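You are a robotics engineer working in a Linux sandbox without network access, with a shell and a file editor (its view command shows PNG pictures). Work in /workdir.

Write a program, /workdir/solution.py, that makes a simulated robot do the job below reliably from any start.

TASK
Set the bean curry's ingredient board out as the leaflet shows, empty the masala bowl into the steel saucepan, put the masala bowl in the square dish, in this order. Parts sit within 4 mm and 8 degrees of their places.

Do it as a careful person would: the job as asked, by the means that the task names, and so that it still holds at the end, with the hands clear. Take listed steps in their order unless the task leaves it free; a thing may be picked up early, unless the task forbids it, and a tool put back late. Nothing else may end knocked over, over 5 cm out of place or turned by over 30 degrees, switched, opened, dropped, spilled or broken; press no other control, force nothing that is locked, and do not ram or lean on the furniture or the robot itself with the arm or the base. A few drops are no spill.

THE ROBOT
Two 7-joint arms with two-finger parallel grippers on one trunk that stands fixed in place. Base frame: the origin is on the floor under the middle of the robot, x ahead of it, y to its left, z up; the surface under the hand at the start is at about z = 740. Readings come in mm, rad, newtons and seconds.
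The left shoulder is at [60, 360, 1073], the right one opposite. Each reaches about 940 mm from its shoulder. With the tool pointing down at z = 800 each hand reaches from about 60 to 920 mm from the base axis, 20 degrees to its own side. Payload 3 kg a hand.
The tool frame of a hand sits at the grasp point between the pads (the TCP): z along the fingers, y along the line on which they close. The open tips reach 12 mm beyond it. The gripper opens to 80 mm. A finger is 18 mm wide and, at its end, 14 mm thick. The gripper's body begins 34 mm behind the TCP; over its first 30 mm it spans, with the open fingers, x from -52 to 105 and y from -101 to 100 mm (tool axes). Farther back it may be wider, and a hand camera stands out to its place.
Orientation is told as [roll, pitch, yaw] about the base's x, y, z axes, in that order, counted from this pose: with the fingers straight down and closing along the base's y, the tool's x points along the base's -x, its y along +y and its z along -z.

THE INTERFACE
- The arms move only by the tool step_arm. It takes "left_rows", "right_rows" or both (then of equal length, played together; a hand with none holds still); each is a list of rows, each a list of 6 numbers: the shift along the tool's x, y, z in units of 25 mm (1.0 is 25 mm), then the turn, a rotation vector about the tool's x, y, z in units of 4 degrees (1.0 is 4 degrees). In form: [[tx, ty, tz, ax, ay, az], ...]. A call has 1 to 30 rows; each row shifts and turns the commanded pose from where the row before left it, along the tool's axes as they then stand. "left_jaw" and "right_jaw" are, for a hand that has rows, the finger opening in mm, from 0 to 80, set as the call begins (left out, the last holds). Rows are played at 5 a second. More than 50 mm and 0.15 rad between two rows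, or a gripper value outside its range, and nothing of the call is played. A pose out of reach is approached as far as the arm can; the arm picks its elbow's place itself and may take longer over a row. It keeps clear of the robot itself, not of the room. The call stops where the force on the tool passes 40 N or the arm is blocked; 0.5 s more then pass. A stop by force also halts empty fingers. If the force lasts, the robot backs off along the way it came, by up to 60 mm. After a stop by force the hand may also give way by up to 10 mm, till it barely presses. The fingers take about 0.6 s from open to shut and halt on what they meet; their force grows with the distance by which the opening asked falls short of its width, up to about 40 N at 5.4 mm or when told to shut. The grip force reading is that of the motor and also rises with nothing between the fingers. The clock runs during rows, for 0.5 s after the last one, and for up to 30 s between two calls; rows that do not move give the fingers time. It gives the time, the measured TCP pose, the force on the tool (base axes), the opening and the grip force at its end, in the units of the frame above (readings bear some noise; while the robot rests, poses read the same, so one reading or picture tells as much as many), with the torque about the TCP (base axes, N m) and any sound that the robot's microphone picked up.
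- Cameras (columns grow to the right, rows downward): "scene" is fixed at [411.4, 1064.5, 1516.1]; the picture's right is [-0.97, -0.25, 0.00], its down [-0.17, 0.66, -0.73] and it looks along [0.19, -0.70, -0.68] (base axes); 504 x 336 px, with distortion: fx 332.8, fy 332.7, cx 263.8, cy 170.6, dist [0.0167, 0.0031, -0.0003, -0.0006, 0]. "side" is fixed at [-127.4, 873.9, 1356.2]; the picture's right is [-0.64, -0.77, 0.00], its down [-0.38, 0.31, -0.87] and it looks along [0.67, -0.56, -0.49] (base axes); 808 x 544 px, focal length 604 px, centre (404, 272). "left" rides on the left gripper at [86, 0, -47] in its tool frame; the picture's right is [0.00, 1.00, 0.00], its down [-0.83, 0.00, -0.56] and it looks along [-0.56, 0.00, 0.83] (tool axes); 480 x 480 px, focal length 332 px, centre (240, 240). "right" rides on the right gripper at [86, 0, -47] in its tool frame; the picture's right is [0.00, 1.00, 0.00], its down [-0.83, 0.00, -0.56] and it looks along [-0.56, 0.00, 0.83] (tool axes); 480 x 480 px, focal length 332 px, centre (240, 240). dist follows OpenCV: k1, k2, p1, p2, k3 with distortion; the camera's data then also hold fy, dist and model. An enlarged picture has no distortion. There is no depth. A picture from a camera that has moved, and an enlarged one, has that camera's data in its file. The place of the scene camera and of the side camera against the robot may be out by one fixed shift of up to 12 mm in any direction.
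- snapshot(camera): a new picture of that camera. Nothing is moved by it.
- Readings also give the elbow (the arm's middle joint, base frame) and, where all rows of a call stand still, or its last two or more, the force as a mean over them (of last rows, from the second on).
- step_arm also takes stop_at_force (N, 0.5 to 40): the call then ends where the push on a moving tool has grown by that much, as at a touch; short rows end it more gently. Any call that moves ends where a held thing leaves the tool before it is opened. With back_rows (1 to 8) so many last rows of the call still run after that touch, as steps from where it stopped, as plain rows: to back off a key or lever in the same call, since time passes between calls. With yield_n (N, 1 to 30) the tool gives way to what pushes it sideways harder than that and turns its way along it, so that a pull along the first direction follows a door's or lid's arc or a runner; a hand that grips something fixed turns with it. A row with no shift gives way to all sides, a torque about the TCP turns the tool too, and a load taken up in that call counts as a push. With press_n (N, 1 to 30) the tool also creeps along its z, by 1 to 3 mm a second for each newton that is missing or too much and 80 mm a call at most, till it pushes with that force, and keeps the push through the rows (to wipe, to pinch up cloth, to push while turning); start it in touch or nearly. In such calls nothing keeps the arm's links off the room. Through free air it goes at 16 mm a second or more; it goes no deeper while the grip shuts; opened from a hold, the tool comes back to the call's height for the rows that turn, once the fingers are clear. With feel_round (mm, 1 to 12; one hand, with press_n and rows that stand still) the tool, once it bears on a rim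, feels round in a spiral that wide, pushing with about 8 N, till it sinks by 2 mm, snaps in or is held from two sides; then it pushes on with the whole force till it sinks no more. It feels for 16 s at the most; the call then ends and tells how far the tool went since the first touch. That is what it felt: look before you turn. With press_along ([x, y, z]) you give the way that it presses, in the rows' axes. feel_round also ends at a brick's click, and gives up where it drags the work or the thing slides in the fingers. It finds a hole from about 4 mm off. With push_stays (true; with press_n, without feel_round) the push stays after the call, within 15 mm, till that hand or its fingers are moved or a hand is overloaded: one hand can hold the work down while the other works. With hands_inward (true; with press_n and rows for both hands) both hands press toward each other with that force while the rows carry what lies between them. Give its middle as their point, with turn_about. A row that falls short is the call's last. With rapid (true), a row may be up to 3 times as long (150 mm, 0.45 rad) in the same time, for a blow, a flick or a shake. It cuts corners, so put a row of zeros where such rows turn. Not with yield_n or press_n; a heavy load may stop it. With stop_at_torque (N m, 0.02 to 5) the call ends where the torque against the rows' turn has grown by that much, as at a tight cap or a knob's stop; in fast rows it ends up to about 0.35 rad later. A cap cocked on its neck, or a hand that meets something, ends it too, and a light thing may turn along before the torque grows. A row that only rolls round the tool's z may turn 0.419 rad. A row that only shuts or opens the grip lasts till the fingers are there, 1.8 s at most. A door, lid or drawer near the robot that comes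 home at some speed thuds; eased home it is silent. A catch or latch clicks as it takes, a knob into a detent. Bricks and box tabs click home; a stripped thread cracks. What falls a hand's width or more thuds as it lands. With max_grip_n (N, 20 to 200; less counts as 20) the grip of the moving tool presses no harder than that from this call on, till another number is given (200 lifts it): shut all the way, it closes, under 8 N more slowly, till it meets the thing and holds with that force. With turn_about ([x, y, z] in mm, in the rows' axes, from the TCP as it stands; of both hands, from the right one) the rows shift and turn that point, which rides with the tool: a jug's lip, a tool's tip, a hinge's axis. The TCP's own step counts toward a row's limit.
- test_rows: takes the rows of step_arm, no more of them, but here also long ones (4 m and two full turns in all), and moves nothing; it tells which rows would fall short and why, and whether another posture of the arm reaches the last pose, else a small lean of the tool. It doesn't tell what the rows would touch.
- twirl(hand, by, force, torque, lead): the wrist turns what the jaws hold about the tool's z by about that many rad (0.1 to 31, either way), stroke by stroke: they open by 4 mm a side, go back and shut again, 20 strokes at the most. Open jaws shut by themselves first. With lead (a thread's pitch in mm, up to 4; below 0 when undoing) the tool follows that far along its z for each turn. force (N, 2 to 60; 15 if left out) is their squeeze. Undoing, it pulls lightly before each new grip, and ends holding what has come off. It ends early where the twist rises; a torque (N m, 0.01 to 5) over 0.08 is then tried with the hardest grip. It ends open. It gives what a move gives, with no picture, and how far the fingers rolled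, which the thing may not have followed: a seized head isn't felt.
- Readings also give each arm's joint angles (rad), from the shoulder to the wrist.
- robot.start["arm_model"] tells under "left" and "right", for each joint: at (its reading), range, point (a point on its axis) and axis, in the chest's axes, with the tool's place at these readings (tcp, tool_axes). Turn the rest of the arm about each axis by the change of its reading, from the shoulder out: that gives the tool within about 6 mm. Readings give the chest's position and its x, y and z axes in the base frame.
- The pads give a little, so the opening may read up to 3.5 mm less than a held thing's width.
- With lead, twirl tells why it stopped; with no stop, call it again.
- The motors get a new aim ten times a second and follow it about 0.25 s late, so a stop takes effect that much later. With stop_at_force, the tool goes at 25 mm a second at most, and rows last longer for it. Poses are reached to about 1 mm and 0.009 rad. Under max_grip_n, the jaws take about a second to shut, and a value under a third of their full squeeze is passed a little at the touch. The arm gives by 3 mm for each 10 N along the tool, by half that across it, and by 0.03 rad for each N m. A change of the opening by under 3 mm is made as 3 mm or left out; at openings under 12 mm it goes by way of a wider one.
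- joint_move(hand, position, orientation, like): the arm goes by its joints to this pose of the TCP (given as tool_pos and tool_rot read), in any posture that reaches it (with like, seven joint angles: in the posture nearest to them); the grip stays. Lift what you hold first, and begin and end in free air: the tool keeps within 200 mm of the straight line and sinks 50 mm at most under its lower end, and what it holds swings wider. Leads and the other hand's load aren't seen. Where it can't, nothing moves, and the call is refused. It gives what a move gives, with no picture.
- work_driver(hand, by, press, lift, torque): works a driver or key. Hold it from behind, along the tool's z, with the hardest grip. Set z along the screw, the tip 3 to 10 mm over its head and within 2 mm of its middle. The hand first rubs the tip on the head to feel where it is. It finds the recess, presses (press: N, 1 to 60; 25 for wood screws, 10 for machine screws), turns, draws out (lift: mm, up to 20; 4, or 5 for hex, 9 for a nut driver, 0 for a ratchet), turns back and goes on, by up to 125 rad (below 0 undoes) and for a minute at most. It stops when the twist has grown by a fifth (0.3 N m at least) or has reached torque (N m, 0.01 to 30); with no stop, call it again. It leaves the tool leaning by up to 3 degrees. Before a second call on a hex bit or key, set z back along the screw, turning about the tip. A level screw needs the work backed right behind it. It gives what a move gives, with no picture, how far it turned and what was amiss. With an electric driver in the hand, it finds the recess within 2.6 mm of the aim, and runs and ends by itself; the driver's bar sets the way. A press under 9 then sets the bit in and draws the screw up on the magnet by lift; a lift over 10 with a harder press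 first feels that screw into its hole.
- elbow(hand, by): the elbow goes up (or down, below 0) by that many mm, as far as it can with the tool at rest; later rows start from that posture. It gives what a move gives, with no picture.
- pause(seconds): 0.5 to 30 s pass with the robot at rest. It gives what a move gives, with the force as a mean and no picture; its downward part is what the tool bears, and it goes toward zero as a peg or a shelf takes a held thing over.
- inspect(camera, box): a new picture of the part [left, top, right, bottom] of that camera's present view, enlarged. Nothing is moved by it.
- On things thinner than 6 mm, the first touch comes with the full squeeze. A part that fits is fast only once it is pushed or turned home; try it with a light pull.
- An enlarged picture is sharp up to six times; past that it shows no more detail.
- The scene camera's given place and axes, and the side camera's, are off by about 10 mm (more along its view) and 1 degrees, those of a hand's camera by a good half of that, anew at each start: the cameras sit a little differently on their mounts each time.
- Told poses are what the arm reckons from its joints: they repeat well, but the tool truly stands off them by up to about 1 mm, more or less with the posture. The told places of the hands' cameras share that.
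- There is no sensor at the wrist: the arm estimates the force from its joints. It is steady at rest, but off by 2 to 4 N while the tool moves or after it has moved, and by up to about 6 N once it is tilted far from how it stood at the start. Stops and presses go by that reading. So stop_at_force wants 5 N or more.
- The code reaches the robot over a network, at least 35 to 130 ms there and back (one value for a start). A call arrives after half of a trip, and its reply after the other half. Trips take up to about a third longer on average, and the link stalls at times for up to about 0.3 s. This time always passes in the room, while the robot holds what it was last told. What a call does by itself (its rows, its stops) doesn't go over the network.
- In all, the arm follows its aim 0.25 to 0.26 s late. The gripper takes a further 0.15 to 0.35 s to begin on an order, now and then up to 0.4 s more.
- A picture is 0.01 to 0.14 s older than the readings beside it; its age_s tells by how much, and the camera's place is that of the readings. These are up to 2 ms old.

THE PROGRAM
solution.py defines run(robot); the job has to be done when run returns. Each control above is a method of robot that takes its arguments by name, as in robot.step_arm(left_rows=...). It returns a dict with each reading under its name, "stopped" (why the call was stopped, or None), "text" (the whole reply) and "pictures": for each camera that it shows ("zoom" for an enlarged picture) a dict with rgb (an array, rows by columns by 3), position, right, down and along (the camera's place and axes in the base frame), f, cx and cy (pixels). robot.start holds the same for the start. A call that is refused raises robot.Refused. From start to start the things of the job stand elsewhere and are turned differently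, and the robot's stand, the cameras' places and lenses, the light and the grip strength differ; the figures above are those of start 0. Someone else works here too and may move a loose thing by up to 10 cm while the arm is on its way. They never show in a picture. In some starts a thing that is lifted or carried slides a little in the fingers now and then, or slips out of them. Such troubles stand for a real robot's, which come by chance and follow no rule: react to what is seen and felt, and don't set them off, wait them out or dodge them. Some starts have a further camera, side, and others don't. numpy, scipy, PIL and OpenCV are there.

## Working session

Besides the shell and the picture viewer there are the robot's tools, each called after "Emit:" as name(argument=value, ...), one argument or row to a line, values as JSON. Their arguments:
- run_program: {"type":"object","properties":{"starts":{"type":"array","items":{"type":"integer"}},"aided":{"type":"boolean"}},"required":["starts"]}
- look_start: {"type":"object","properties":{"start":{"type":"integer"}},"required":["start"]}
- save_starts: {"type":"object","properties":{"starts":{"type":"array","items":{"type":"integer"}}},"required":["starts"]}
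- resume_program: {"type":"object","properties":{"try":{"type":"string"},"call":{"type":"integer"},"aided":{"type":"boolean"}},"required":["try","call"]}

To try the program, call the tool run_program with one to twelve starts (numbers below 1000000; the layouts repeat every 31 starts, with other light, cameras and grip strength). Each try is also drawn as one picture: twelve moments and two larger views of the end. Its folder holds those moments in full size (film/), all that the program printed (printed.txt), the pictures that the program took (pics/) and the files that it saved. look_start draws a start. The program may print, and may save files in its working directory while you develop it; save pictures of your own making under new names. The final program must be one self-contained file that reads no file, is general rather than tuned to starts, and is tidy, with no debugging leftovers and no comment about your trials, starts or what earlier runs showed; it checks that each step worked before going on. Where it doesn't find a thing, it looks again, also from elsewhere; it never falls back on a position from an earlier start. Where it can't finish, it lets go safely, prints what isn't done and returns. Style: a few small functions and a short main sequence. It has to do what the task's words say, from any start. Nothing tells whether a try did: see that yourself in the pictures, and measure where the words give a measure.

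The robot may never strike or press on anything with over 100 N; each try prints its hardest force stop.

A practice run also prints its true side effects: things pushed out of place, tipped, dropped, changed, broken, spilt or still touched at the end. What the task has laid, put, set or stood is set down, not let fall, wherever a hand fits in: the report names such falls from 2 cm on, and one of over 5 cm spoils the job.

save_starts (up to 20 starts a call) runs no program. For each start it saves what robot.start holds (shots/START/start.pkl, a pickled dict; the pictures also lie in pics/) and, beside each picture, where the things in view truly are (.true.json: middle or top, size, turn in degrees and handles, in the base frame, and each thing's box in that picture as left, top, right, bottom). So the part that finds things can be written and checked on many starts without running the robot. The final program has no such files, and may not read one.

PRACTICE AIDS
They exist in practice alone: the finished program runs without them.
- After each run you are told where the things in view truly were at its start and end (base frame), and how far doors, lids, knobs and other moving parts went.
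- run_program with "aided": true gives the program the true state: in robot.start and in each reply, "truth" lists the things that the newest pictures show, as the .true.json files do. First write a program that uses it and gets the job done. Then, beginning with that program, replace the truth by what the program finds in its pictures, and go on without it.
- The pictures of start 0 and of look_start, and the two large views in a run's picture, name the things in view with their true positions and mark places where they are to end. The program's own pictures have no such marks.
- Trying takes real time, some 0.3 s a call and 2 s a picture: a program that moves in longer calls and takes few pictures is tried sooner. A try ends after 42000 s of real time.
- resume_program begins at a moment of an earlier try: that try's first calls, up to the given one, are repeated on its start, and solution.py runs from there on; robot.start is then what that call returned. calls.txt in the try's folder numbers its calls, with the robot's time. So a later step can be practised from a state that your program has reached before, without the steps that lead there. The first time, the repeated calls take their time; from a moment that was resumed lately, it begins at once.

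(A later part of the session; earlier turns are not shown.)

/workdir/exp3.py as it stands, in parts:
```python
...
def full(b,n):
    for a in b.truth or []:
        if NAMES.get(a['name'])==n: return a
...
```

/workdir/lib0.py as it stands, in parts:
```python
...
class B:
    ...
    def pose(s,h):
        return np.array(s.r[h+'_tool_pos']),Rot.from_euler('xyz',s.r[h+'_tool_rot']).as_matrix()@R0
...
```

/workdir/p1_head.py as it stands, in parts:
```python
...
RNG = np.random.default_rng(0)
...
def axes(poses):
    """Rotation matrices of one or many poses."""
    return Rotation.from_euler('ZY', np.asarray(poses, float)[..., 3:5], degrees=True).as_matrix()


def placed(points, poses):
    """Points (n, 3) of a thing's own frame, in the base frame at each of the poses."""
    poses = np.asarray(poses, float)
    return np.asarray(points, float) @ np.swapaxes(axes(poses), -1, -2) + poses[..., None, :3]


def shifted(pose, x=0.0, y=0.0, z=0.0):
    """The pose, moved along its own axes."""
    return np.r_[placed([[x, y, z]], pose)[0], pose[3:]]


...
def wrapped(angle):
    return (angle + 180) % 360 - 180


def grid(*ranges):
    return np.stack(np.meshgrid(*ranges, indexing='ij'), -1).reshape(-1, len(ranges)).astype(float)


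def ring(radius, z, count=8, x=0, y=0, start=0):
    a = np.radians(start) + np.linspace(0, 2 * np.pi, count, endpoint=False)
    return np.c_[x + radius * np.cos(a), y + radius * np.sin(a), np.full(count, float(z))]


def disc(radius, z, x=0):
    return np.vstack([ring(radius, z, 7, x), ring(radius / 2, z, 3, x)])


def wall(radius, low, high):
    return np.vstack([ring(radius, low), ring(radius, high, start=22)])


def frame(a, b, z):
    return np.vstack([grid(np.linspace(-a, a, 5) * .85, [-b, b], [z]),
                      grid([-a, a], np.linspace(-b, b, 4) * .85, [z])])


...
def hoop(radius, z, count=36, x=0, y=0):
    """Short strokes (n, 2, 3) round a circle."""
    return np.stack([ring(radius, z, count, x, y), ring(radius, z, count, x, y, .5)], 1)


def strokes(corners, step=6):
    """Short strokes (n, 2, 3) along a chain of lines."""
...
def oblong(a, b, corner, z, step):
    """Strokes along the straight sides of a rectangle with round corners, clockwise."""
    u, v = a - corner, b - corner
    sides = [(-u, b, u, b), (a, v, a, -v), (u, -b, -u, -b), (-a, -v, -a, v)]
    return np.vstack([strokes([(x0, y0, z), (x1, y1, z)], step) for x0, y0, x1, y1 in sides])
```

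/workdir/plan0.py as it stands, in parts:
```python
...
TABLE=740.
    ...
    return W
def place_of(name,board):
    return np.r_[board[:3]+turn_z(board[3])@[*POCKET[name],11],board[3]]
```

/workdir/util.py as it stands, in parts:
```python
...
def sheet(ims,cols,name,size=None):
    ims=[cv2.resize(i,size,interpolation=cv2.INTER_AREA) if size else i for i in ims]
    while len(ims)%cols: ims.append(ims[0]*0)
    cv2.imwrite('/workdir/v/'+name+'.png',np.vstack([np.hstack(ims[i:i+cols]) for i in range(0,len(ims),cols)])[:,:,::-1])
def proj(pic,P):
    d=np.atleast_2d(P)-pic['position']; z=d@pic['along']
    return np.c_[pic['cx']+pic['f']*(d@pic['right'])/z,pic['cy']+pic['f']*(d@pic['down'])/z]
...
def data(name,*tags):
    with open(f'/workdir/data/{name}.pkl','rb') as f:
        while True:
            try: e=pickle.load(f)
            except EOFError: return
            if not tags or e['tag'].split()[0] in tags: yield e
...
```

View /workdir/v/misc.png

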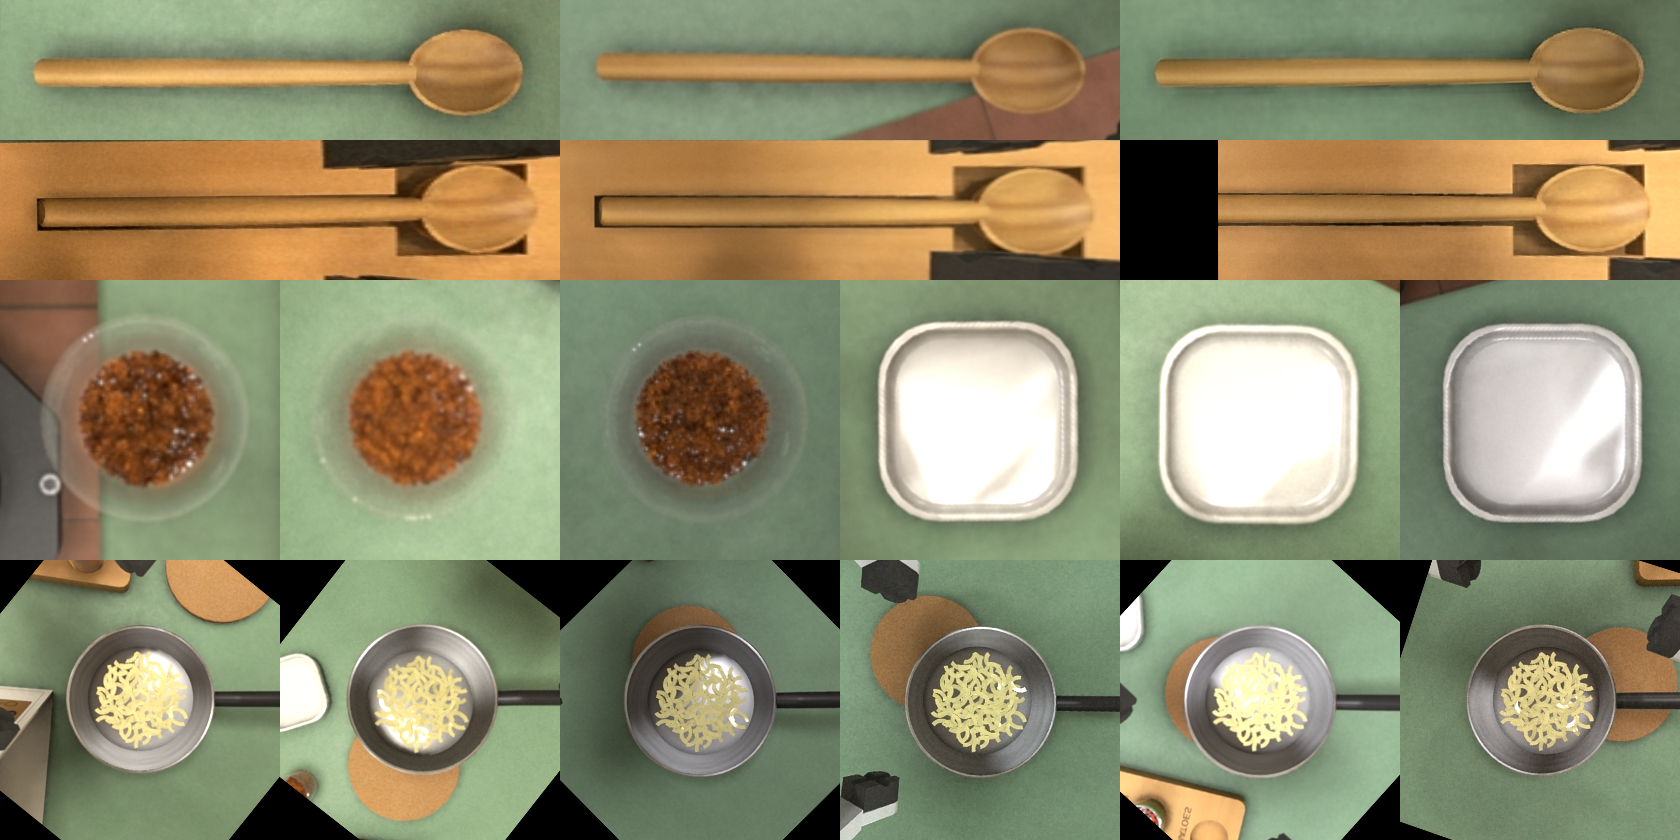

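```bash
cd /workdir
cat > p2_models.py <<'E'

# ---------------------------------------------------------------- the things

# The leaflet's order, and each place on the board.
PLACES = {'pepper': (-47, 84), 'oil': (-129, 84), 'jug': (119, 84), 'salt': (31, 84),
          'butter beans': (-43, -4), 'chickpeas': (-129, -4), 'chilli': (129, -4),
          'baked beans': (43, -4), 'spoon': (0, -86)}
POTS = ('butter beans', 'chickpeas', 'baked beans')
POINTING = ('jug', 'spoon')                         # their turn on the board matters
TALL = ('pepper', 'oil', 'salt')                    # can be stood up again if they fall over
BOARD_TOP, POCKET_FLOOR, DISH_FLOOR = 18, 11, 4
POCKET_RADIUS = {'pepper': 21.5, 'oil': 21, 'jug': 26, 'salt': 20.5, 'chilli': 25.4,
                 **dict.fromkeys(POTS, 26.4)}

# Height of the grasp over the foot, and the width there.
GRIP = {'pepper': (86, 39), 'oil': (100, 21), 'jug': (58, 54), 'salt': (47, 37), 'chilli': (24, 55),
        'bowl': (25, 57), 'spoon': (14.5, 13), **dict.fromkeys(POTS, (37, 56))}

# Room that a thing takes up, as upright cylinders (x, radius, height).
SOLID = {'pepper': [(0, 20.5, 103), (0, 6, 111)], 'oil': [(0, 20, 76), (0, 15, 86), (0, 11, 114)],
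         'jug': [(0, 28, 75), (34, 6, 68), (42, 6, 68), (-27, 6, 75)], 'salt': [(0, 19.5, 72)],
         'chilli': [(0, 28, 30)], 'bowl': [(0, 29, 35)], 'dish': [(0, 60, 12)],
         'spoon': [(x, 7, 14) for x in range(-113, 70, 14)] + [(85, 21, 14), (99, 21, 14)],
         'pan': [(0, 84, 112)] + [(x, 15, 125) for x in range(90, 215, 20)],
         **dict.fromkeys(POTS, [(0, 29, 50)])}

# Outlines of round things, as cones (radius and height below, radius and height above, rim shows).
CONES = {'pepper': [(19.8, 0, 19.5, 26, 0), (16, 46, 19, 70, 0), (19, 82, 18.7, 94, 1), (4, 105, 3.5, 110, 1)],
         'oil': [(20, 2, 19.8, 30, 0), (18, 34, 18, 62, 1), (10, 99.5, 9.9, 113.5, 1)],
         'jug': [(25, 1.5, 27.7, 74, 1), (21.8, 4, 24, 57, 1)],
         'salt': [(19.5, 2, 19.2, 36, 0), (15.3, 43, 15.5, 44, 0), (15.8, 50.5, 14, 69, 1)],
         'chilli': [(23.8, 1, 27.5, 29.5, 1), (24.6, 29, 24.6, 29, 1)],
         'bowl': [(23, 1, 29, 35, 1), (21, 7, 21, 7, 1)],
         'pan': [(77, 90, 77, 90, 1)],
         **dict.fromkeys(POTS, [(24.7, 1, 28.9, 49, 1), (25.8, 49, 25.8, 49, 1)])}
SLOT = [(-122.5, -94.2), (57, -94.2), (57, -109), (122.5, -109), (122.5, -63), (57, -63), (57, -77.8),
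        (-122.5, -77.8), (-122.5, -94.2)]
EDGES = {'board': np.vstack([hoop(r, BOARD_TOP, 36, *PLACES[n]) for n, r in POCKET_RADIUS.items()]
                            + [strokes([(*p, BOARD_TOP) for p in SLOT]), oblong(180, 122, 15, BOARD_TOP, 9)]),
         'spoon': np.vstack([strokes([(64, 5.2, 7), (-40, 6.8, 7), (-120, 6.8, 7), (-120, -6.8, 7),
                                      (-40, -6.8, 7), (64, -5.2, 7)], 8),
                             hoop(21, 13.5) * [4 / 3, 1, 1] + [92, 0, 0]]),
         'dish': np.vstack([oblong(49.5, 49.5, 22, 11, 5), oblong(46, 46, 22, 11.5, 5)])}
JUG_HANDLE = strokes([(29, 3.4, 66), (45, 3.4, 64), (46.5, 0, 62), (45, -3.4, 64), (29, -3.4, 66)], 1.5)

# Colours are log(red / green), log(blue / green) and log(brightness), less those of the table.
# A patch is seen from above ('top'), from the side that it faces ('wall'), or lacks the colour ('not').
GREEN, WOOD, WHITE, STEEL = (0, 0, -.1), (.41, -.24, .15), (.18, .1, .2), (.17, .12, -.6)


def pot_patches(outside, beans):
    return [(wall(27, 15, 40), outside, 'wall'), (disc(16, 42), beans, 'top'), (ring(40, 50), beans, 'not')]


PATCHES = {
    'pepper': [(wall(19, 12, 55), (.25, -.06, -1.06), 'wall'), (ring(14, 97), (.33, .02, -.85), 'top'),
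               (ring(34, 90), (.25, -.02, -1), 'not')],
    'oil': [(wall(18, 15, 42), (.25, -.47, -.34), 'wall'), (disc(13, 62), (.32, -.65, -.05), 'top'),
            (disc(6, 114), (.41, -.16, .06), 'top'), (ring(30, 62), (.35, -.6, -.15), 'not')],
    'jug': [(wall(22, 15, 45), (.42, -.02, -.46), 'wall'), (disc(18, 58), (.78, -.12, -.25), 'top'),
            (ring(38, 58), (.6, -.1, -.3), 'not')],
    'salt': [(wall(18, 12, 36), (.18, .06, -.09), 'wall'), (disc(10, 70), (.19, .17, .3), 'top'),
             (ring(32, 60), WHITE, 'not')],
    'butter beans': pot_patches((-.08, .27, -.58), (.34, -.19, .14)),
    'chickpeas': pot_patches((.27, -.42, -.37), (.46, -.69, -.09)),
    'baked beans': pot_patches((.12, .07, -.09), (.57, -.23, -.09)),
    'chilli': [(wall(26, 8, 22), (-.04, -.04, -.45), 'wall'), (disc(15, 22), (.62, -.12, -.75), 'top'),
               (ring(25.5, 30, 12), (.14, .08, -.05), 'top'), (ring(40, 30), (.5, -.1, -.6), 'not')],
    'spoon': [(disc(14, 8, 92), WOOD, 'top'), (grid(range(-110, 60, 20), [0], [10]), WOOD, 'top'),
              (np.vstack([grid(range(-110, 60, 40), [-16, 16], [7]), grid([-130, 130], [0], [7]),
                          grid([92], [-29, 29], [7])]), WOOD, 'not')],
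    'bowl': [(disc(15, 10), (.63, -.32, -.73), 'top'), (ring(30, 10, 12), (.03, .02, -.12), 'top')],
    'dish': [(disc(34, 4), (.19, .16, .43), 'top'), (ring(70, 0, 12), GREEN, 'top')],
    'pan': [(disc(35, 16), (.22, -.14, .3), 'top'), (ring(72, 90, 12), STEEL, 'top'),
            (ring(100, 100, 12), STEEL, 'not'), (grid(range(120, 200, 12), [0], [100]), (.15, .12, -1.1), 'top')],
    'board': [(frame(170, 114, 18), WOOD, 'top'), (frame(192, 134, 18), WOOD, 'not')],
    'leaflet': [(sheet(np.linspace(-200, 200, 11), [5, 22]), WHITE, 'top'),
                (sheet([-203, 203], range(20, 200, 30)), WHITE, 'top'),
                (grid(np.linspace(-200, 200, 11), [-12], [0]), GREEN, 'top'),
                (sheet([-225, 225], [5, 30, 60]), GREEN, 'top')],
}

E
cat > p3_vision.py <<'E'

# ---------------------------------------------------------------- seeing

CAMERA = np.array([86.0, 0, -47])                                        # in the tool's frame
CAMERA_AXES = np.array([[0, -.827, -.563], [1, 0, 0], [0, -.563, .827]])  # right, down, along as columns


def sample(image, pixels):
    flat = pixels.reshape(-1, 2).astype(np.float32)
    padded = np.resize(flat, (len(flat) // 1024 + 1, 1024, 2))
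    out = cv2.remap(image, padded, None, cv2.INTER_LINEAR, borderValue=0)
    return out.reshape(-1, image.shape[2])[:len(flat)].reshape(*pixels.shape[:-1], -1)


class View:
    """A hand camera's picture: its colours against the table's, its slopes and its place."""

    def __init__(self, picture, opening, mount, green=None):
        self.focal, self.centre = picture['f'], np.array([picture['cx'], picture['cy']]) - .5
        self.told = np.array(picture['position'], float), Rotation.from_matrix(
            np.c_[picture['right'], picture['down'], picture['along']])
        self.remount(mount)
        log = np.log(cv2.GaussianBlur(picture['rgb'].astype(np.float32), (0, 0), 1.0) + 12)
        self.slopes = [cv2.Sobel(log, -1, *way) / 8 for way in ((1, 0), (0, 1))]
        tint = log @ np.float32([[1, 0, 1 / 3], [-1, -1, 1 / 3], [0, 1, 1 / 3]])
        table = tint[(tint[..., 0] < -.06) & (tint[..., 1] < -.1)]
        self.green = np.median(table, 0) if len(table) > 5000 or green is None else green
        free = np.ones(log.shape[:2], np.uint8)
        for side in (-1, 1):
            finger = [(x, side * (opening / 2 + y), z) for x in (-11, 11)
                      for y, z in ((-1, 13), (15, 13), (-1, -8), (28, -24), (5, -34))]
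            rays = (finger - CAMERA) @ CAMERA_AXES
            corners = np.int32(rays[:, :2] / rays[:, 2:] * self.focal + self.centre)
            cv2.fillConvexPoly(free, cv2.convexHull(corners), 0)
        self.tint = np.dstack([tint - self.green, free]).astype(np.float32)

    def remount(self, mount):
        """Correct the told place by a shift and a turn in the camera's own frame."""
        position, turn = self.told
        self.position = position + turn.apply(mount[:3])
        self.axes = (turn * Rotation.from_rotvec(mount[3:], degrees=True)).as_matrix()
        return self

    def project(self, points):
        rays = (points - self.position) @ self.axes
        return rays[..., :2] / np.maximum(rays[..., 2:], 1) * self.focal + self.centre

    def trace(self, edges, poses):
        """Pixels of the strokes at these poses, and their normals in the picture."""
        ends = self.project(placed(edges.reshape(-1, 3), poses))
        along = ends[..., 1::2, :] - ends[..., ::2, :]
        along /= np.linalg.norm(along, axis=-1, keepdims=True) + 1e-9
        return ends[..., ::2, :], along[..., ::-1] * [-1, 1]

    def shows(self, pixels):
        return sample(self.tint, pixels)[..., 3] > .99


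def likeness(patches, views, poses):
    """How well the colours agree with a thing at each pose, from 0 to about 1."""
    shares, stray = [], 0
    for points, colour, kind in patches:
        spots, hits, count = placed(points, poses), 0, 0
        for view in views:
            tint = sample(view.tint, view.project(spots))
            seen = tint[..., 3] > .99
            if kind == 'wall':
                ray, out = view.position - spots, spots - placed(points * [0, 0, 1], poses)
                seen &= (ray * out).sum(-1) > .3 * np.linalg.norm(ray, axis=-1) * np.linalg.norm(out, axis=-1)
            miss = (((tint[..., :3] - np.float32(colour)) / np.float32([.13, .18, .42])) ** 2).sum(-1)
            hits, count = hits + (seen / (1 + miss ** 2)).sum(1), count + seen.sum(1)
        share = (hits + .5 * (kind == 'wall')) / (count + 1)
        if kind == 'not':
            stray = stray + share
        else:
            shares.append(share + .03)
    return np.prod(shares, 0) ** (1 / len(shares)) * (1 - stray)


def outline(name, pose, view):
    """The strokes of a thing that this view can see, in the thing's frame."""
    eye = (view.position - pose[:3]) @ axes(pose)
    away, parts = np.hypot(*eye[:2]) + 1e-6, [EDGES[name]] if name in EDGES else []
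    for r0, z0, r1, z1, rim in CONES.get(name, []):
        if rim:
            parts.append(hoop(r1, z1))
        if z1 > z0:
            graze, foot = (r0 + (r1 - r0) / (z1 - z0) * (eye[2] - z0)) / away, hoop(r0, z0)
            parts.append(foot[foot[:, 0, :2] @ eye[:2] > graze * r0 * away])
            for side in (-1, 1) if abs(graze) < .95 else ():
                a = np.arctan2(eye[1], eye[0]) + side * np.arccos(graze)
                parts.append(strokes([(r * np.cos(a), r * np.sin(a), z) for r, z in ((r0, z0), (r1, z1))], 4))
    edges = np.vstack(parts)
    return edges[view.shows(view.trace(edges, pose)[0])] if len(edges) else edges


def sharpness(edges, view, poses):
    """How clearly the picture has edges along these strokes, at each pose."""
    if not len(edges):
        return np.zeros(len(poses))
    pixels, normal = view.trace(edges, poses)
    gx, gy = (sample(slope, pixels) for slope in view.slopes)
    nx, ny = normal[..., :1], normal[..., 1:]
    across, along = (np.linalg.norm(g, axis=-1) for g in (gx * nx + gy * ny, gx * ny - gy * nx))
    return np.log1p(np.maximum(across - 1.5 * along, 0) / .04).mean(1)


def search(score, poses, spread, keep=40, rounds=6):
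    """The best pose and its score, by breeding the best of the given ones."""
    for i in range(rounds):
        best = poses[np.argsort(-score(poses))[:max(4, keep >> i)]]
        young = np.repeat(best, 30, 0)
        poses = np.vstack([best, young + RNG.normal(size=young.shape) * spread * .6 ** i])
    scores = score(poses)
    return poses[scores.argmax()], scores.max()


def refine(name, views, pose, reach, swing=0):
    """Fit the thing's outline within this shift and turn of the pose."""
    edges = [outline(name, pose, view) for view in views]
    steps = np.linspace(-reach, reach, 13)
    poses = pose + grid(steps, steps, [0], np.unique(np.linspace(-swing, swing, 9)), [0])
    return search(lambda p: np.mean([sharpness(e, v, p) for e, v in zip(edges, views)], 0),
                  poses, np.array([reach, reach, 0, swing * 1.5, 0]) / 10, 12, 5)


def jug_turn(view, pose):
    """The jug's pose with its handle's direction, and by how much that beats any other direction."""
    poses = np.r_[pose[:3], 0, 0] + grid([0], [0], [0], np.arange(0, 360, .5), [0])
    scores = sharpness(JUG_HANDLE, view, poses) * view.shows(view.project(placed([[38, 0, 66]], poses)))[:, 0]
    best = scores.argmax()
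    return poses[best], scores[best] - scores[abs(wrapped(poses[:, 3] - poses[best, 3])) > 20].max()


def fit_board(views, pose, windows=(7, 4, 2.5, 2), calibrate=False):
    """Fit the board's edges, and on request the camera's mount. Also gives the share of edges met."""
    state, edges = np.r_[pose, np.zeros(6)], EDGES['board']
    free = [0, 1, 3] + [*range(5, 11)] * calibrate

    def traces():
        return [(v.remount(state[5:]) if calibrate else v).trace(edges, state[:5]) for v in views]

    def misses(values):
        state[free] = values
        return np.concatenate([((now - mark) * normal).sum(1)[clear]
                               for (now, _), (mark, normal, clear) in zip(traces(), marks)])

    for window in windows:
        marks, shown, steps = [], 0, np.arange(-window, window + .1, .25)
        for view, (pixels, normal) in zip(views, traces()):
            across = pixels[:, None] + steps[:, None] * normal[:, None]
            rise = sum(sample(view.slopes[i], across)[..., 0] * normal[:, i, None] for i in (0, 1))
            peak, seen = rise.argmax(1), view.shows(across).all(1)
            clear = seen & (rise.max(1) > .015) & (peak > 0) & (peak < len(steps) - 1)
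            marks.append((pixels + steps[peak, None] * normal, normal, clear))
            shown += seen.sum()
        if sum(mark[2].sum() for mark in marks) < 25:
            return pose, state[5:], 0.0
        fit = least_squares(misses, state[free], loss='cauchy', f_scale=window / 8, x_scale='jac', max_nfev=15)
        state[free] = fit.x
    return state[:5], state[5:], (abs(fit.fun) < 1.2).sum() / shown

E
cat > dev.py <<'E'
from util import *
for _f in ('p1_head','p2_models','p3_vision'): exec(open(f'/workdir/{_f}.py').read())
np.set_printoptions(suppress=True,precision=2,linewidth=170)
OLD={'butter beans':'butter','baked beans':'baked'}
def view(e): return View(e['pic'],e['open'],e['fix'])
def true(e,n):
    p=e['W'].get(OLD.get(n,n))
    if p is None: return None
    p=np.r_[p,0]
    if n=='jug': p=shifted(p,-2.2)
    if e['tag'].split()[0] not in('lift','hover'): p[2]=740 if p[2]<745 else 751
    return p
def entries(n,*tags):
    for e in data(OLD.get(n,n),*tags):
        p=true(e,n); t=e['tag'].split()[0]
        if p is None or (e['tilt'][OLD.get(n,n)] or 0)>(10 if n=='pan' else 4): continue
        if t in('at','shut','lift','hover') and np.linalg.norm(np.array(e['r'][e['cam']+'_tool_pos'])-p[:3])>125: continue
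        if t in('shut','lift','hover') and e['r'][e['cam']+'_grip_force']<5: continue
        if t in ('look','pre','after') and not (abs(proj(e['pic'],p[:3])-240)<170).all(): continue
        yield e
E
cat > t_fine.py <<'E'
from dev import *
import sys
for n in sys.argv[1:]:
    n=n.replace('_',' '); line=n
    for t in('look','pre','at','after'):
        R=[]
        for e in entries(n,t):
            v=view(e); p=true(e,n); sw=4*(n in('spoon','dish'))
            q,s=refine(n,[v],p+[*RNG.uniform(-3,3,2),0,RNG.uniform(-.5,.5)*sw,0],6,sw); c=likeness(PATCHES[n],[v],q[None])[0]
            far=refine(n,[v],p+[*(45*np.array([np.cos(a:=RNG.uniform(0,6.3)),np.sin(a)])),0,0,0],6,sw)[1]
            d=q-p
            if t=='after':
                b,_,sup=fit_board([v],true(e,'board')+[1.5,-1.5,0,.5,0]); d=q-shifted(b,*PLACES[n],11)
            R.append([np.hypot(*d[:2]),abs(d[3])*bool(sw),s,c,far,sup if t=='after' else 0])
        if R: R=np.array(R); line+=f'\n   {t:5} n{len(R)} err {np.median(R[:,0]):.1f}/{R[:,0].max():.1f} yaw {R[:,1].max():.1f} edge {R[:,2].min():.2f}/{np.median(R[:,2]):.2f} false {R[:,4].max():.2f} colour {R[:,3].min():.2f}/{np.median(R[:,3]):.2f}'+(f' sup {R[:,5].min():.2f}' if t=='after' else '')
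    print(line,flush=True)
E
export OMP_NUM_THREADS=1; time (python3 t_fine.py oil pepper salt jug spoon > /tmp/o1 & python3 t_fine.py chickpeas butter_beans baked_beans chilli bowl dish pan > /tmp/o2; wait); cat /tmp/o1 /tmp/o2
```

```text
oil
   look  n11 err 1.1/2.1 yaw 0.0 edge 1.34/1.47 false 0.23 colour 0.30/0.32
   pre   n13 err 0.9/1.9 yaw 0.0 edge 0.96/1.10 false 0.53 colour 0.46/0.60
   at    n11 err 0.9/2.2 yaw 0.0 edge 0.83/1.10 false 0.44 colour 0.13/0.24
   after n10 err 1.2/168.4 yaw 0.0 edge 0.83/0.95 false 0.40 colour 0.57/0.62 sup 0.71
pepper
   look  n14 err 1.2/2.9 yaw 0.0 edge 1.96/2.19 false 0.57 colour 0.45/0.52
   pre   n16 err 1.1/2.7 yaw 0.0 edge 1.07/1.28 false 0.43 colour 0.51/0.61
   at    n16 err 1.2/2.6 yaw 0.0 edge 0.94/1.15 false 0.35 colour 0.15/0.43
   after n13 err 0.9/1.5 yaw 0.0 edge 1.19/1.36 false 0.40 colour 0.30/0.34 sup 0.84
salt
   look  n9 err 1.4/2.3 yaw 0.0 edge 1.46/1.75 false 0.16 colour 0.55/0.60
   pre   n11 err 1.0/2.1 yaw 0.0 edge 0.86/1.15 false 0.30 colour 0.44/0.61
   at    n11 err 1.1/2.4 yaw 0.0 edge 1.03/1.07 false 0.46 colour 0.07/0.22
   after n10 err 0.7/1.9 yaw 0.0 edge 1.11/1.24 false 0.64 colour 0.35/0.50 sup 0.51
jug
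   look  n19 err 1.3/2.5 yaw 0.0 edge 0.98/1.30 false 0.50 colour 0.31/0.46
   pre   n21 err 1.0/2.1 yaw 0.0 edge 0.71/0.95 false 0.38 colour 0.31/0.39
   at    n9 err 0.7/1.7 yaw 0.0 edge 0.70/0.80 false 0.48 colour 0.12/0.14
   after n7 err 1.4/1.9 yaw 0.0 edge 0.70/0.79 false 0.43 colour 0.32/0.34 sup 0.66
spoon
   look  n8 err 1.5/2.9 yaw 0.6 edge 1.28/1.49 false 0.68 colour 0.67/0.73
   pre   n10 err 4.4/5.8 yaw 0.8 edge 1.09/1.35 false 0.55 colour 0.58/0.81
   at    n10 err 2.5/9.3 yaw 0.8 edge 1.16/1.27 false 1.62 colour 0.07/0.13
   after n10 err 5.0/7.2 yaw 0.3 edge 1.58/1.75 false 1.22 colour 0.10/0.13 sup 0.64
chickpeas
   look  n9 err 1.3/2.3 yaw 0.0 edge 2.16/2.24 false 0.31 colour 0.61/0.63
   pre   n11 err 0.9/2.3 yaw 0.0 edge 1.56/1.80 false 0.35 colour 0.51/0.64
   at    n11 err 1.2/2.4 yaw 0.0 edge 1.01/1.09 false 0.45 colour 0.14/0.39
   after n10 err 0.7/1.3 yaw 0.0 edge 1.67/1.81 false 0.39 colour 0.31/0.33 sup 0.51
butter beans
   look  n9 err 1.1/2.1 yaw 0.0 edge 1.80/1.92 false 0.44 colour 0.55/0.61
   pre   n11 err 1.1/1.4 yaw 0.0 edge 1.33/1.55 false 0.44 colour 0.43/0.60
   at    n11 err 1.1/7.7 yaw 0.0 edge 0.89/1.04 false 0.41 colour 0.09/0.31
   after n11 err 0.8/1.3 yaw 0.0 edge 1.54/1.70 false 0.49 colour 0.16/0.19 sup 0.65
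baked beans
   look  n8 err 1.4/1.8 yaw 0.0 edge 2.26/2.37 false 0.28 colour 0.41/0.47
   pre   n10 err 1.3/2.0 yaw 0.0 edge 1.84/2.07 false 0.44 colour 0.35/0.45
   at    n10 err 1.3/2.4 yaw 0.0 edge 1.13/1.93 false 1.14 colour 0.25/0.34
   after n10 err 0.9/1.5 yaw 0.0 edge 1.84/2.24 false 0.41 colour 0.19/0.30 sup 0.49
chilli
   look  n8 err 1.0/2.1 yaw 0.0 edge 2.11/2.17 false 0.35 colour 0.34/0.37
   pre   n10 err 0.7/2.2 yaw 0.0 edge 1.42/1.55 false 0.36 colour 0.30/0.37
   at    n10 err 0.9/2.6 yaw 0.0 edge 0.91/1.05 false 0.42 colour 0.21/0.33
   after n10 err 0.8/1.4 yaw 0.0 edge 1.53/1.68 false 0.42 colour 0.15/0.22 sup 0.61
bowl
   look  n8 err 1.7/2.4 yaw 0.0 edge 0.69/0.74 false 0.27 colour 0.67/0.83
dish
   look  n8 err 1.6/2.5 yaw 0.8 edge 1.75/1.89 false 0.42 colour 0.80/0.84
pan
   look  n8 err 1.8/2.9 yaw 0.0 edge 1.04/1.58 false 0.29 colour 0.22/0.51
real	0m17.087s
user	0m26.491s
sys	0m0.821s
```

```bash
cd /workdir; cat > t_more.py <<'E'
from dev import *
# spoon model
items=[]
for e in entries('spoon','look','pre','after'): items.append((e['start'],e['tag'].split()[0],view(e),true(e,'spoon')))
def model(a):
    return np.vstack([strokes([(64,a[0],7),(-40,a[1],7),(a[2],a[3],7),(a[2],-a[3],7),(-40,-a[1],7),(64,-a[0],7)],8),hoop(a[4],a[5])*[a[6]/a[4],1,1]+[a[7],0,0]])
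a=[5.2,6.8,-120,6.8,21,13.5,28,92]
for it in range(2):
    EDGES['spoon']=model(a); F=[]
    for s,t,v,p in items:
        q=refine('spoon',[v],p,1.2,.8)[0]; F.append((v,q))
    def tot(a): 
        EDGES['spoon']=model(a); return np.mean([sharpness(outline('spoon',q,v),v,q[None])[0] for v,q in F])
    cur=tot(a)
    for rep in range(2):
      for i in range(8):
        for d in(.4,-.4):
            for _ in range(4):
                b=list(a); b[i]+=d; t=tot(b)
                if t>cur: a,cur=b,t
                else: break
    print(np.round(a,1),cur)
EDGES['spoon']=model(a)
for t0 in('look','pre','after'):
    print(t0,[tuple(np.round((refine('spoon',[v],p,6,3)[0][:3]-p[:3])@axes(p),1)[:2].tolist()) for s,t,v,p in items if t==t0])
print('jug')
for t in('zoom','zoomb','look','lookb','pre'):
    R=[]
    for e in entries('jug',t):
        v=view(e); p=true(e,'jug'); q,s=refine('jug',[v],p+[2,-2,0,0,0],6); q,m=jug_turn(v,q); R.append((wrapped(q[3]-p[3]),m,s))
    R=np.array(R); print(t,len(R),'yaw',R[:,0].round(0),'margin',np.sort(R[:,1])[:4],'edge',R[:,2].min())
E
time python3 t_more.py
```

```text
[   5.6    6.8 -120.     6.8   21.    11.9   28.4   92. ] 1.5072324015938072
[   5.6    6.8 -120.     6.8   21.    11.5   28.8   92. ] 1.5756072396953418
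look [(-0.5, 0.9), (-1.3, 1.1), (0.1, -0.6), (-0.9, 0.5), (-0.5, -0.9), (-1.1, 0.5), (-0.6, -0.5), (-1.7, -1.6)]
pre [(-1.3, 0.3), (-0.9, 0.6), (-0.8, 0.7), (-1.1, 0.8), (-1.7, -1.1), (-0.5, 0.4), (-0.8, -0.9), (-0.6, 0.4), (-0.4, -1.2), (-2.1, -0.9)]
after [(-0.3, -0.6), (-1.8, 0.5), (-1.2, 0.7), (-1.8, -0.7), (-1.0, -0.7), (-1.3, 0.1), (-1.5, 0.3), (-1.7, 0.3), (-1.4, 0.6), (-0.1, -0.1)]
jug
zoom 19 yaw [ 1. -0.  0.  0.  0.  0. -1. -1.  1.  1.  1.  0.  0.  0.  0.  0.  0.  0.  0.] margin [0.4  0.75 0.79 0.79] edge 0.9637193325244969
zoomb 5 yaw [0. 0. 0. 0. 0.] margin [0.42 0.62 0.69 0.69] edge 1.3319908706884709
look 19 yaw [ 1.  0.  0.  0. -2. -1. -1. -1.  2.  2.  2.  0.  1. -1. -0. -1.  0.  0.  0.] margin [0.21 0.26 0.29 0.3 ] edge 0.9801345541654283
lookb 5 yaw [0. 0. 0. 0. 0.] margin [0.23 0.3  0.32 0.34] edge 1.323111475453685
pre 21 yaw [  -0.    0.  138.   -1.   64. -131.   -0.   -2.   -2.   -2.    1.    0.   -2.   -2.  100.    0.    0.    0.    8.    6.    6.] margin [0.   0.02 0.05 0.06] edge 0.7099132817407576
real	0m7.064s
user	0m6.893s
sys	0m0.425s
```

```bash
cd /workdir; cat > t_hover.py <<'E'
from dev import *
def tool(e):
    h=e['cam']; R=Rotation.from_euler('xyz',e['r'][h+'_tool_rot']).as_matrix(); yaw=np.degrees(np.arctan2(-R[0,1],R[1,1]))
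    z=axes([0,0,0,yaw,0]).T@R[:,2]
    return np.r_[e['r'][h+'_tool_pos'],yaw,np.degrees(np.arctan2(z[0],z[2]))]
def inhand(n,v,p,pivot):
    E=outline(n,p,v); R=axes(np.r_[p[:4],0]); arm=(p[:3]-pivot)@R
    def poses(d):
        c,s=np.cos(np.radians(d[:,3])),np.sin(np.radians(d[:,3]))
        loc=np.c_[arm[0]*c+arm[2]*s+d[:,0],arm[1]+d[:,1],-arm[0]*s+arm[2]*c+d[:,2]]
        return np.c_[pivot+loc@R.T,np.full(len(d),p[3]),d[:,3]]
    d,s=search(lambda d:sharpness(E,v,poses(d))-((d/[4,3,8,10])**2).sum(1)*.05,grid(range(-3,4),[-1,0,1],range(-10,4,2),range(-8,9,2)),np.array([.7,.5,1,1]),16,5)
    return poses(d[None])[0],d,s
for n in list(PLACES)[:8]:
    S={e['start']:e for e in entries(n,'shut')}; out=[]; B=[]
    for e in entries(n,'hover'):
        v=view(e); b0=true(e,'board'); b,_,sup=fit_board([v],b0+[1.5,-1.5,0,.7,0]); b2=fit_board([v],b0+[-1,1,0,-.5,0])[0]
        B.append([np.linalg.norm((shifted(b,*PLACES[n])-shifted(b0,*PLACES[n]))[:2]),np.linalg.norm((shifted(b,*PLACES[n])-shifted(b2,*PLACES[n]))[:2]),sup])
        s=S[e['start']]; t0,t1=tool(s),tool(e); p=true(s,n); p[3]=t0[3]; p=refine(n,[view(s)],p,2.5)[0]
        q0,d0,s0=inhand(n,view(s),p,t0[:3])
        p1=np.r_[t1[:3]+axes([0,0,0,t1[3]-t0[3],0])@(p[:3]-t0[:3]),t1[3],0]
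        q,d,s1=inhand(n,v,p1,t1[:3]); out.append([*((q[:3]-p1[:3])@axes(p1)),d[3],s1,*((q0[:3]-p[:3])@axes(p))[[0,2]]])
    O=np.array(out); B=np.array(B); print(n[:6],'board err max',B[:,0].max().round(1),'repeat',B[:,1].max().round(1),'sup',B[:,2].min().round(2),'| hand mean',O.mean(0).round(1),'sd',O.std(0).round(1),'min s',O[:,4].min().round(2))
E
time python3 t_hover.py
```

```text
pepper board err max 2.4 repeat 0.0 sup 0.46 | hand mean [-2.3 -0.  -1.1  1.4  1.1 -0.5  0.9] sd [2.  0.7 3.4 2.2 0.1 0.3 0.5] min s 0.91
oil board err max 1.4 repeat 0.0 sup 0.59 | hand mean [-0.3  0.3 -0.   0.4  1.  -0.  -0.3] sd [0.7 0.8 0.5 0.4 0.1 0.4 0.4] min s 0.88
jug board err max 1.5 repeat 0.7 sup 0.35 | hand mean [ 0.7 -0.6 -0.7 -0.6  1.   0.4 -0.9] sd [1.  0.7 1.2 0.6 0.1 0.4 1. ] min s 0.84
salt board err max 2.2 repeat 3.3 sup 0.25 | hand mean [-0.3  0.3 -0.5  0.9  1.5  0.5 -0.1] sd [0.7 0.7 1.1 1.4 0.2 1.9 0.8] min s 1.31
butter board err max 1.6 repeat 0.1 sup 0.36 | hand mean [ 0.2  0.2 -0.1  0.3  1.4  0.1  0.2] sd [1.  1.  0.3 0.6 0.1 0.9 0.4] min s 1.22
chickp board err max 1.7 repeat 2.9 sup 0.27 | hand mean [ 0.3 -0.  -0.  -0.6  1.3  0.   0.1] sd [1.  0.9 0.5 0.9 0.2 0.5 0.5] min s 1.06
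chilli board err max 1.1 repeat 0.0 sup 0.46 | hand mean [-0.1  0.6 -0.5  0.1  1.2 -0.2  0.1] sd [1.4 0.7 1.  1.3 0.1 0.7 0.2] min s 1.13
baked  board err max 2.5 repeat 0.1 sup 0.39 | hand mean [-0.3  0.1  0.   0.1  2.1  0.1  0.3] sd [0.8 0.6 0.4 0.3 0.4 0.5 0.6] min s 1.51
real	0m15.389s
user	0m15.361s
sys	0m0.324s
```

```bash
cd /workdir
python3 - <<'E'
s=open('p2_models.py').read()
s=s.replace("""strokes([(64, 5.2, 7), (-40, 6.8, 7), (-120, 6.8, 7), (-120, -6.8, 7),
                                      (-40, -6.8, 7), (64, -5.2, 7)], 8),
                             hoop(21, 13.5) * [4 / 3, 1, 1] + [92, 0, 0]])""","""strokes([(63, 5.6, 7), (-40, 6.8, 7), (-120.7, 6.8, 7), (-120.7, -6.8, 7),
                                      (-40, -6.8, 7), (63, -5.6, 7)], 8),
                             hoop(21, 11.5) * [1.37, 1, 1] + [91.2, 0, 0]])""")
s=s.rstrip('\n')+'''


def place_of(name, board):
    return shifted(board, *PLACES[name], POCKET_FLOOR)


def body(name, margin=0):
    """Points on a thing's hull, in its own frame."""
    return np.vstack([ring(r + margin, z, x=x) for x, r, top in SOLID[name] for z in (0, top)])


def over_board(poses, board):
    return (abs((poses[..., :3] - board[:3]) @ axes(board))[..., :2] < [180, 122]).all(-1)


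def resting(name, poses, world):
    """The poses at the height of what lies under them."""
    poses = np.array(poses, float)
    floor = BOARD_TOP * over_board(poses, world['board'])
    if name in PLACES:
        off = np.linalg.norm((poses - place_of(name, world['board']))[..., :2], axis=-1)
        floor = np.where(off < 8, POCKET_FLOOR, floor)
    if name == 'bowl' and 'dish' in world:
        floor = np.where(np.linalg.norm((poses - world['dish'])[..., :2], axis=-1) < 25, DISH_FLOOR, floor)
    poses[..., 2] = TABLE + floor + SOLID[name][0][1] * (poses[..., 4] > 45)
    return poses

'''
open('p2_models.py','w').write(s)
s=open('p3_vision.py').read()
a=s.index("        free = np.ones(log.shape"); b=s.index("    def remount")
s=s[:a]+'''        self.free = np.ones((*log.shape[:2], 1), np.float32)
        self.tint = tint - self.green
        for side in (-1, 1):
            finger = [(x, side * (opening / 2 + y), z) for x in (-11, 11)
                      for y, z in ((-1, -13), (15, -13), (-1, 8), (28, 24), (5, 34))]
            self.hide((finger - CAMERA) @ CAMERA_AXES @ self.axes.T + self.position)

'''+s[b:]
s=s.replace('''CAMERA = np.array([86.0, 0, -47])                                        # in the tool's frame
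CAMERA_AXES = np.array([[0, -.827, -.563], [1, 0, 0], [0, -.563, .827]])  # right, down, along as columns''','''CAMERA = np.array([-86.0, 0, 47])                                        # in the frame of the hand's pose
CAMERA_AXES = np.array([[0, .827, .563], [1, 0, 0], [0, .563, -.827]])   # right, down, along as columns''')
s=s.replace('''    def shows(self, pixels):
        return sample(self.tint, pixels)[..., 3] > .99
''','''    def hide(self, points):
        """Leave out the part of the picture that this hull covers."""
        if ((points - self.position) @ self.axes[:, 2]).min() > 10:
            cv2.fillConvexPoly(self.free, cv2.convexHull(np.int32(self.project(points))), 0)

    def shows(self, pixels):
        return sample(self.free, pixels)[..., 0] > .99
''')
s=s.replace('''            tint = sample(view.tint, view.project(spots))
            seen = tint[..., 3] > .99
''','''            pixels = view.project(spots)
            seen = view.shows(pixels)
''').replace("miss = (((tint[..., :3] - np.float32(colour))","miss = (((sample(view.tint, pixels) - np.float32(colour))")
s=s.replace('''def refine(name, views, pose, reach, swing=0):
    """Fit the thing's outline within this shift and turn of the pose."""
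    edges = [outline(name, pose, view) for view in views]
    steps = np.linspace(-reach, reach, 13)
    poses = pose + grid(steps, steps, [0], np.unique(np.linspace(-swing, swing, 9)), [0])
    return search(lambda p: np.mean([sharpness(e, v, p) for e, v in zip(edges, views)], 0),
                  poses, np.array([reach, reach, 0, swing * 1.5, 0]) / 10, 12, 5)
''','''def refine(name, view, pose, reach=7):
    """Fit the thing's outline near the pose; also gives how sharp it is."""
    edges, steps = outline(name, pose, view), np.linspace(-reach, reach, 13)
    swing = 12 if pose[4] else {'spoon': 3, 'dish': 45}.get(name, 0)
    poses = pose + grid(steps, steps, [0], np.unique(np.linspace(-swing, swing, 11)), [0])
    return search(lambda p: sharpness(edges, view, p), poses, np.array([reach, reach, 0, swing, 0]) / 9, 12, 5)


def find_large(name, views):
    """The board (give or take half a turn) or the leaflet, by its colours."""
    if name == 'board':
        poses = grid(range(400, 850, 22), range(-300, 450, 22), [TABLE], range(-180, 0, 15), [0])
    else:
        poses = grid(range(650, 1150, 14), range(-300, 600, 25), [TABLE], range(-114, -60, 8), [0])
    return search(lambda p: likeness(PATCHES[name], views, p), poses, np.array([10, 13, 0, 6, 0]))


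def find(name, views, world, near=None, lying=False):
    """The pose that best fits a thing's colours, and its score: on the whole table, or near a place."""
    poses, patches = grid(range(280, 1020, 9), range(-700, 850, 9), [0], [0], [0]), PATCHES[name]
    if near is not None:
        poses = poses[np.linalg.norm((poses - near)[:, :2], axis=1) < 130 + 92 * (name == 'spoon')]
    poses = resting(name, poses, world)
    mark, offset = MARKS.get(name, (None, 0)) if not lying else ([(disc(12, 36), patches[0][1], 'top')], 28)
    if mark:
        poses = poses[np.argsort(-likeness(mark, views, poses))[:60]]
        poses = (poses[:, None] + grid([0], [0], [0], range(0, 360, 4), [0])).reshape(-1, 5)
        poses[:, :3] = placed([[-offset, 0, 0]], poses)[:, 0]
        poses = resting(name, poses + [0, 0, 0, 0, 90 * lying], world)
    return search(lambda p: likeness(patches, views, p), poses, np.array([4, 4, 0, 3 * bool(mark), 0]))


def sight(name, view, world):
    """The thing's exact pose at or near the place where it was last seen, or None."""
    guesses = [world[name], find(name, [view], world, world[name])[0]]
    if name in TALL:
        guesses.append(find(name, [view], world, world[name], lying=True)[0])
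    colours, fits = [patch for patch in PATCHES[name] if patch[2] != 'not'], []
    for guess in guesses:
        pose, sharp = refine(name, view, resting(name, guess, world))
        colour = likeness(colours, [view], pose[None])[0]
        if sharp > LEAST_SHARPNESS.get(name, .75) and colour > .2:
            fits.append((sharp * min(colour, .4), pose))
    return max(fits, key=lambda fit: fit[0])[1] if fits else None
''')
open('p3_vision.py','w').write(s)
s=open('p2_models.py').read()
s=s.replace('''

def place_of''','''# For long things: the patches of a round part that is sought first, and its place along the thing.
MARKS = {'spoon': ([(disc(14, 8), WOOD, 'top'), (ring(32, 7), WOOD, 'not')], 92), 'pan': (PATCHES['pan'][:3], 0)}
LEAST_SHARPNESS = {'bowl': .4, 'jug': .55, 'pan': .5}


def place_of''').replace("}\n# For long","}\n\n# For long")
open('p2_models.py','w').write(s)
E
cat > t_sight.py <<'E'
from dev import *
import sys,time
def world(e): return {n:true(e,n) for n in PATCHES if true(e,n) is not None}
if sys.argv[1]=='survey':
    S={}
    for e in data('survey'): S.setdefault(e['start'],[]).append(e)
    worst={}
    for s,E in S.items():
        V=[view(e) for e in E]; T={}
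        for e in E: T.update(world(e))
        t=time.time(); W={'board':T['board']}
        for n in PATCHES:
            p,sc=find_large(n,V) if n in('board','leaflet') else find(n,V,W)
            d=p-T[n] if n in T else p*0; worst.setdefault(n,[]).append((np.hypot(*d[:2]),abs(wrapped(d[3]*(1+(n=='board'))))*(n in('board','spoon','pan')),sc))
    for n,R in worst.items(): R=np.array(R); print(n,'err',R[:,0].max().round(1),'yaw',R[:,1].max().round(1),'score',R[:,2].min().round(2),np.median(R[:,2]).round(2))
    print(time.time()-t)
else:
  for n in [*PLACES,'bowl','dish','pan']:
    line=n; t0=time.time(); k=0
    for t in('look','pre','after'):
        R=[]
        for e in entries(n,t):
            W=world(e); W.setdefault('board',np.array([0,0,740,0,0.])); p=W[n].copy(); a=RNG.uniform(0,6.3); v=view(e)
            for r in(3,90):
                W[n]=p+[r*np.cos(a),r*np.sin(a),0,0,0]; q=sight(n,v,W); R.append(-1 if q is None else np.hypot(*(q-p)[:2])+q[4]); k+=1
        if R: R=np.array(R).reshape(-1,2); line+=f' | {t} n{len(R)} none {(R<0).sum(0)} bad {(R>4).sum(0)}'
    print(line,round((time.time()-t0)/k,2),flush=True)
E
export OMP_NUM_THREADS=1; time (python3 t_sight.py survey > /tmp/o1 2>&1 & python3 t_sight.py x > /tmp/o2 2>&1; wait); cat /tmp/o1 /tmp/o2
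```

```text
pepper err 9.7 yaw 0.0 score 0.61 0.66
oil err 4.0 yaw 0.0 score 0.72 0.77
jug err 4.5 yaw 0.0 score 0.52 0.54
salt err 5.0 yaw 0.0 score 0.62 0.72
butter beans err 5.8 yaw 0.0 score 0.69 0.81
chickpeas err 5.3 yaw 0.0 score 0.53 0.68
baked beans err 5.6 yaw 0.0 score 0.79 0.87
chilli err 3.3 yaw 0.0 score 0.49 0.6
spoon err 9.7 yaw 1.4 score 0.78 0.94
bowl err 3.0 yaw 0.0 score 0.78 0.85
dish err 11.6 yaw 0.0 score 0.91 0.95
pan err 18.8 yaw 5.8 score 0.43 0.52
board err 5.2 yaw 3.6 score 0.98 0.99
leaflet err 0.0 yaw 0.0 score 0.83 0.9
6.927248001098633
pepper | look n14 none [0 0] bad [0 0] | pre n16 none [0 8] bad [0 1] | after n13 none [ 0 11] bad [0 2] 0.25
oil | look n11 none [0 0] bad [0 0] | pre n13 none [0 0] bad [0 0] | after n10 none [0 3] bad [0 2] 0.25
jug | look n19 none [0 0] bad [0 0] | pre n21 none [0 2] bad [0 0] | after n7 none [0 1] bad [0 1] 0.08
salt | look n9 none [0 0] bad [0 1] | pre n11 none [0 1] bad [0 0] | after n10 none [0 0] bad [0 1] 0.18
butter beans | look n9 none [0 0] bad [0 0] | pre n11 none [0 0] bad [0 0] | after n11 none [ 0 11] bad [0 0] 0.07
chickpeas | look n9 none [0 0] bad [0 0] | pre n11 none [0 0] bad [0 0] | after n10 none [0 9] bad [0 1] 0.07
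chilli | look n8 none [0 0] bad [0 0] | pre n10 none [0 0] bad [0 0] | after n10 none [1 9] bad [0 0] 0.08
baked beans | look n8 none [0 0] bad [0 0] | pre n10 none [0 0] bad [0 0] | after n10 none [0 8] bad [0 1] 0.07
spoon | look n8 none [0 1] bad [0 0] | pre n10 none [0 0] bad [0 1] | after n10 none [0 8] bad [0 2] 0.14
bowl | look n8 none [0 0] bad [0 0] 0.05
dish | look n8 none [0 0] bad [0 1] 0.11
pan | look n8 none [0 0] bad [0 0] 0.09
real	1m44.188s
user	3m8.719s
sys	0m2.092s
```

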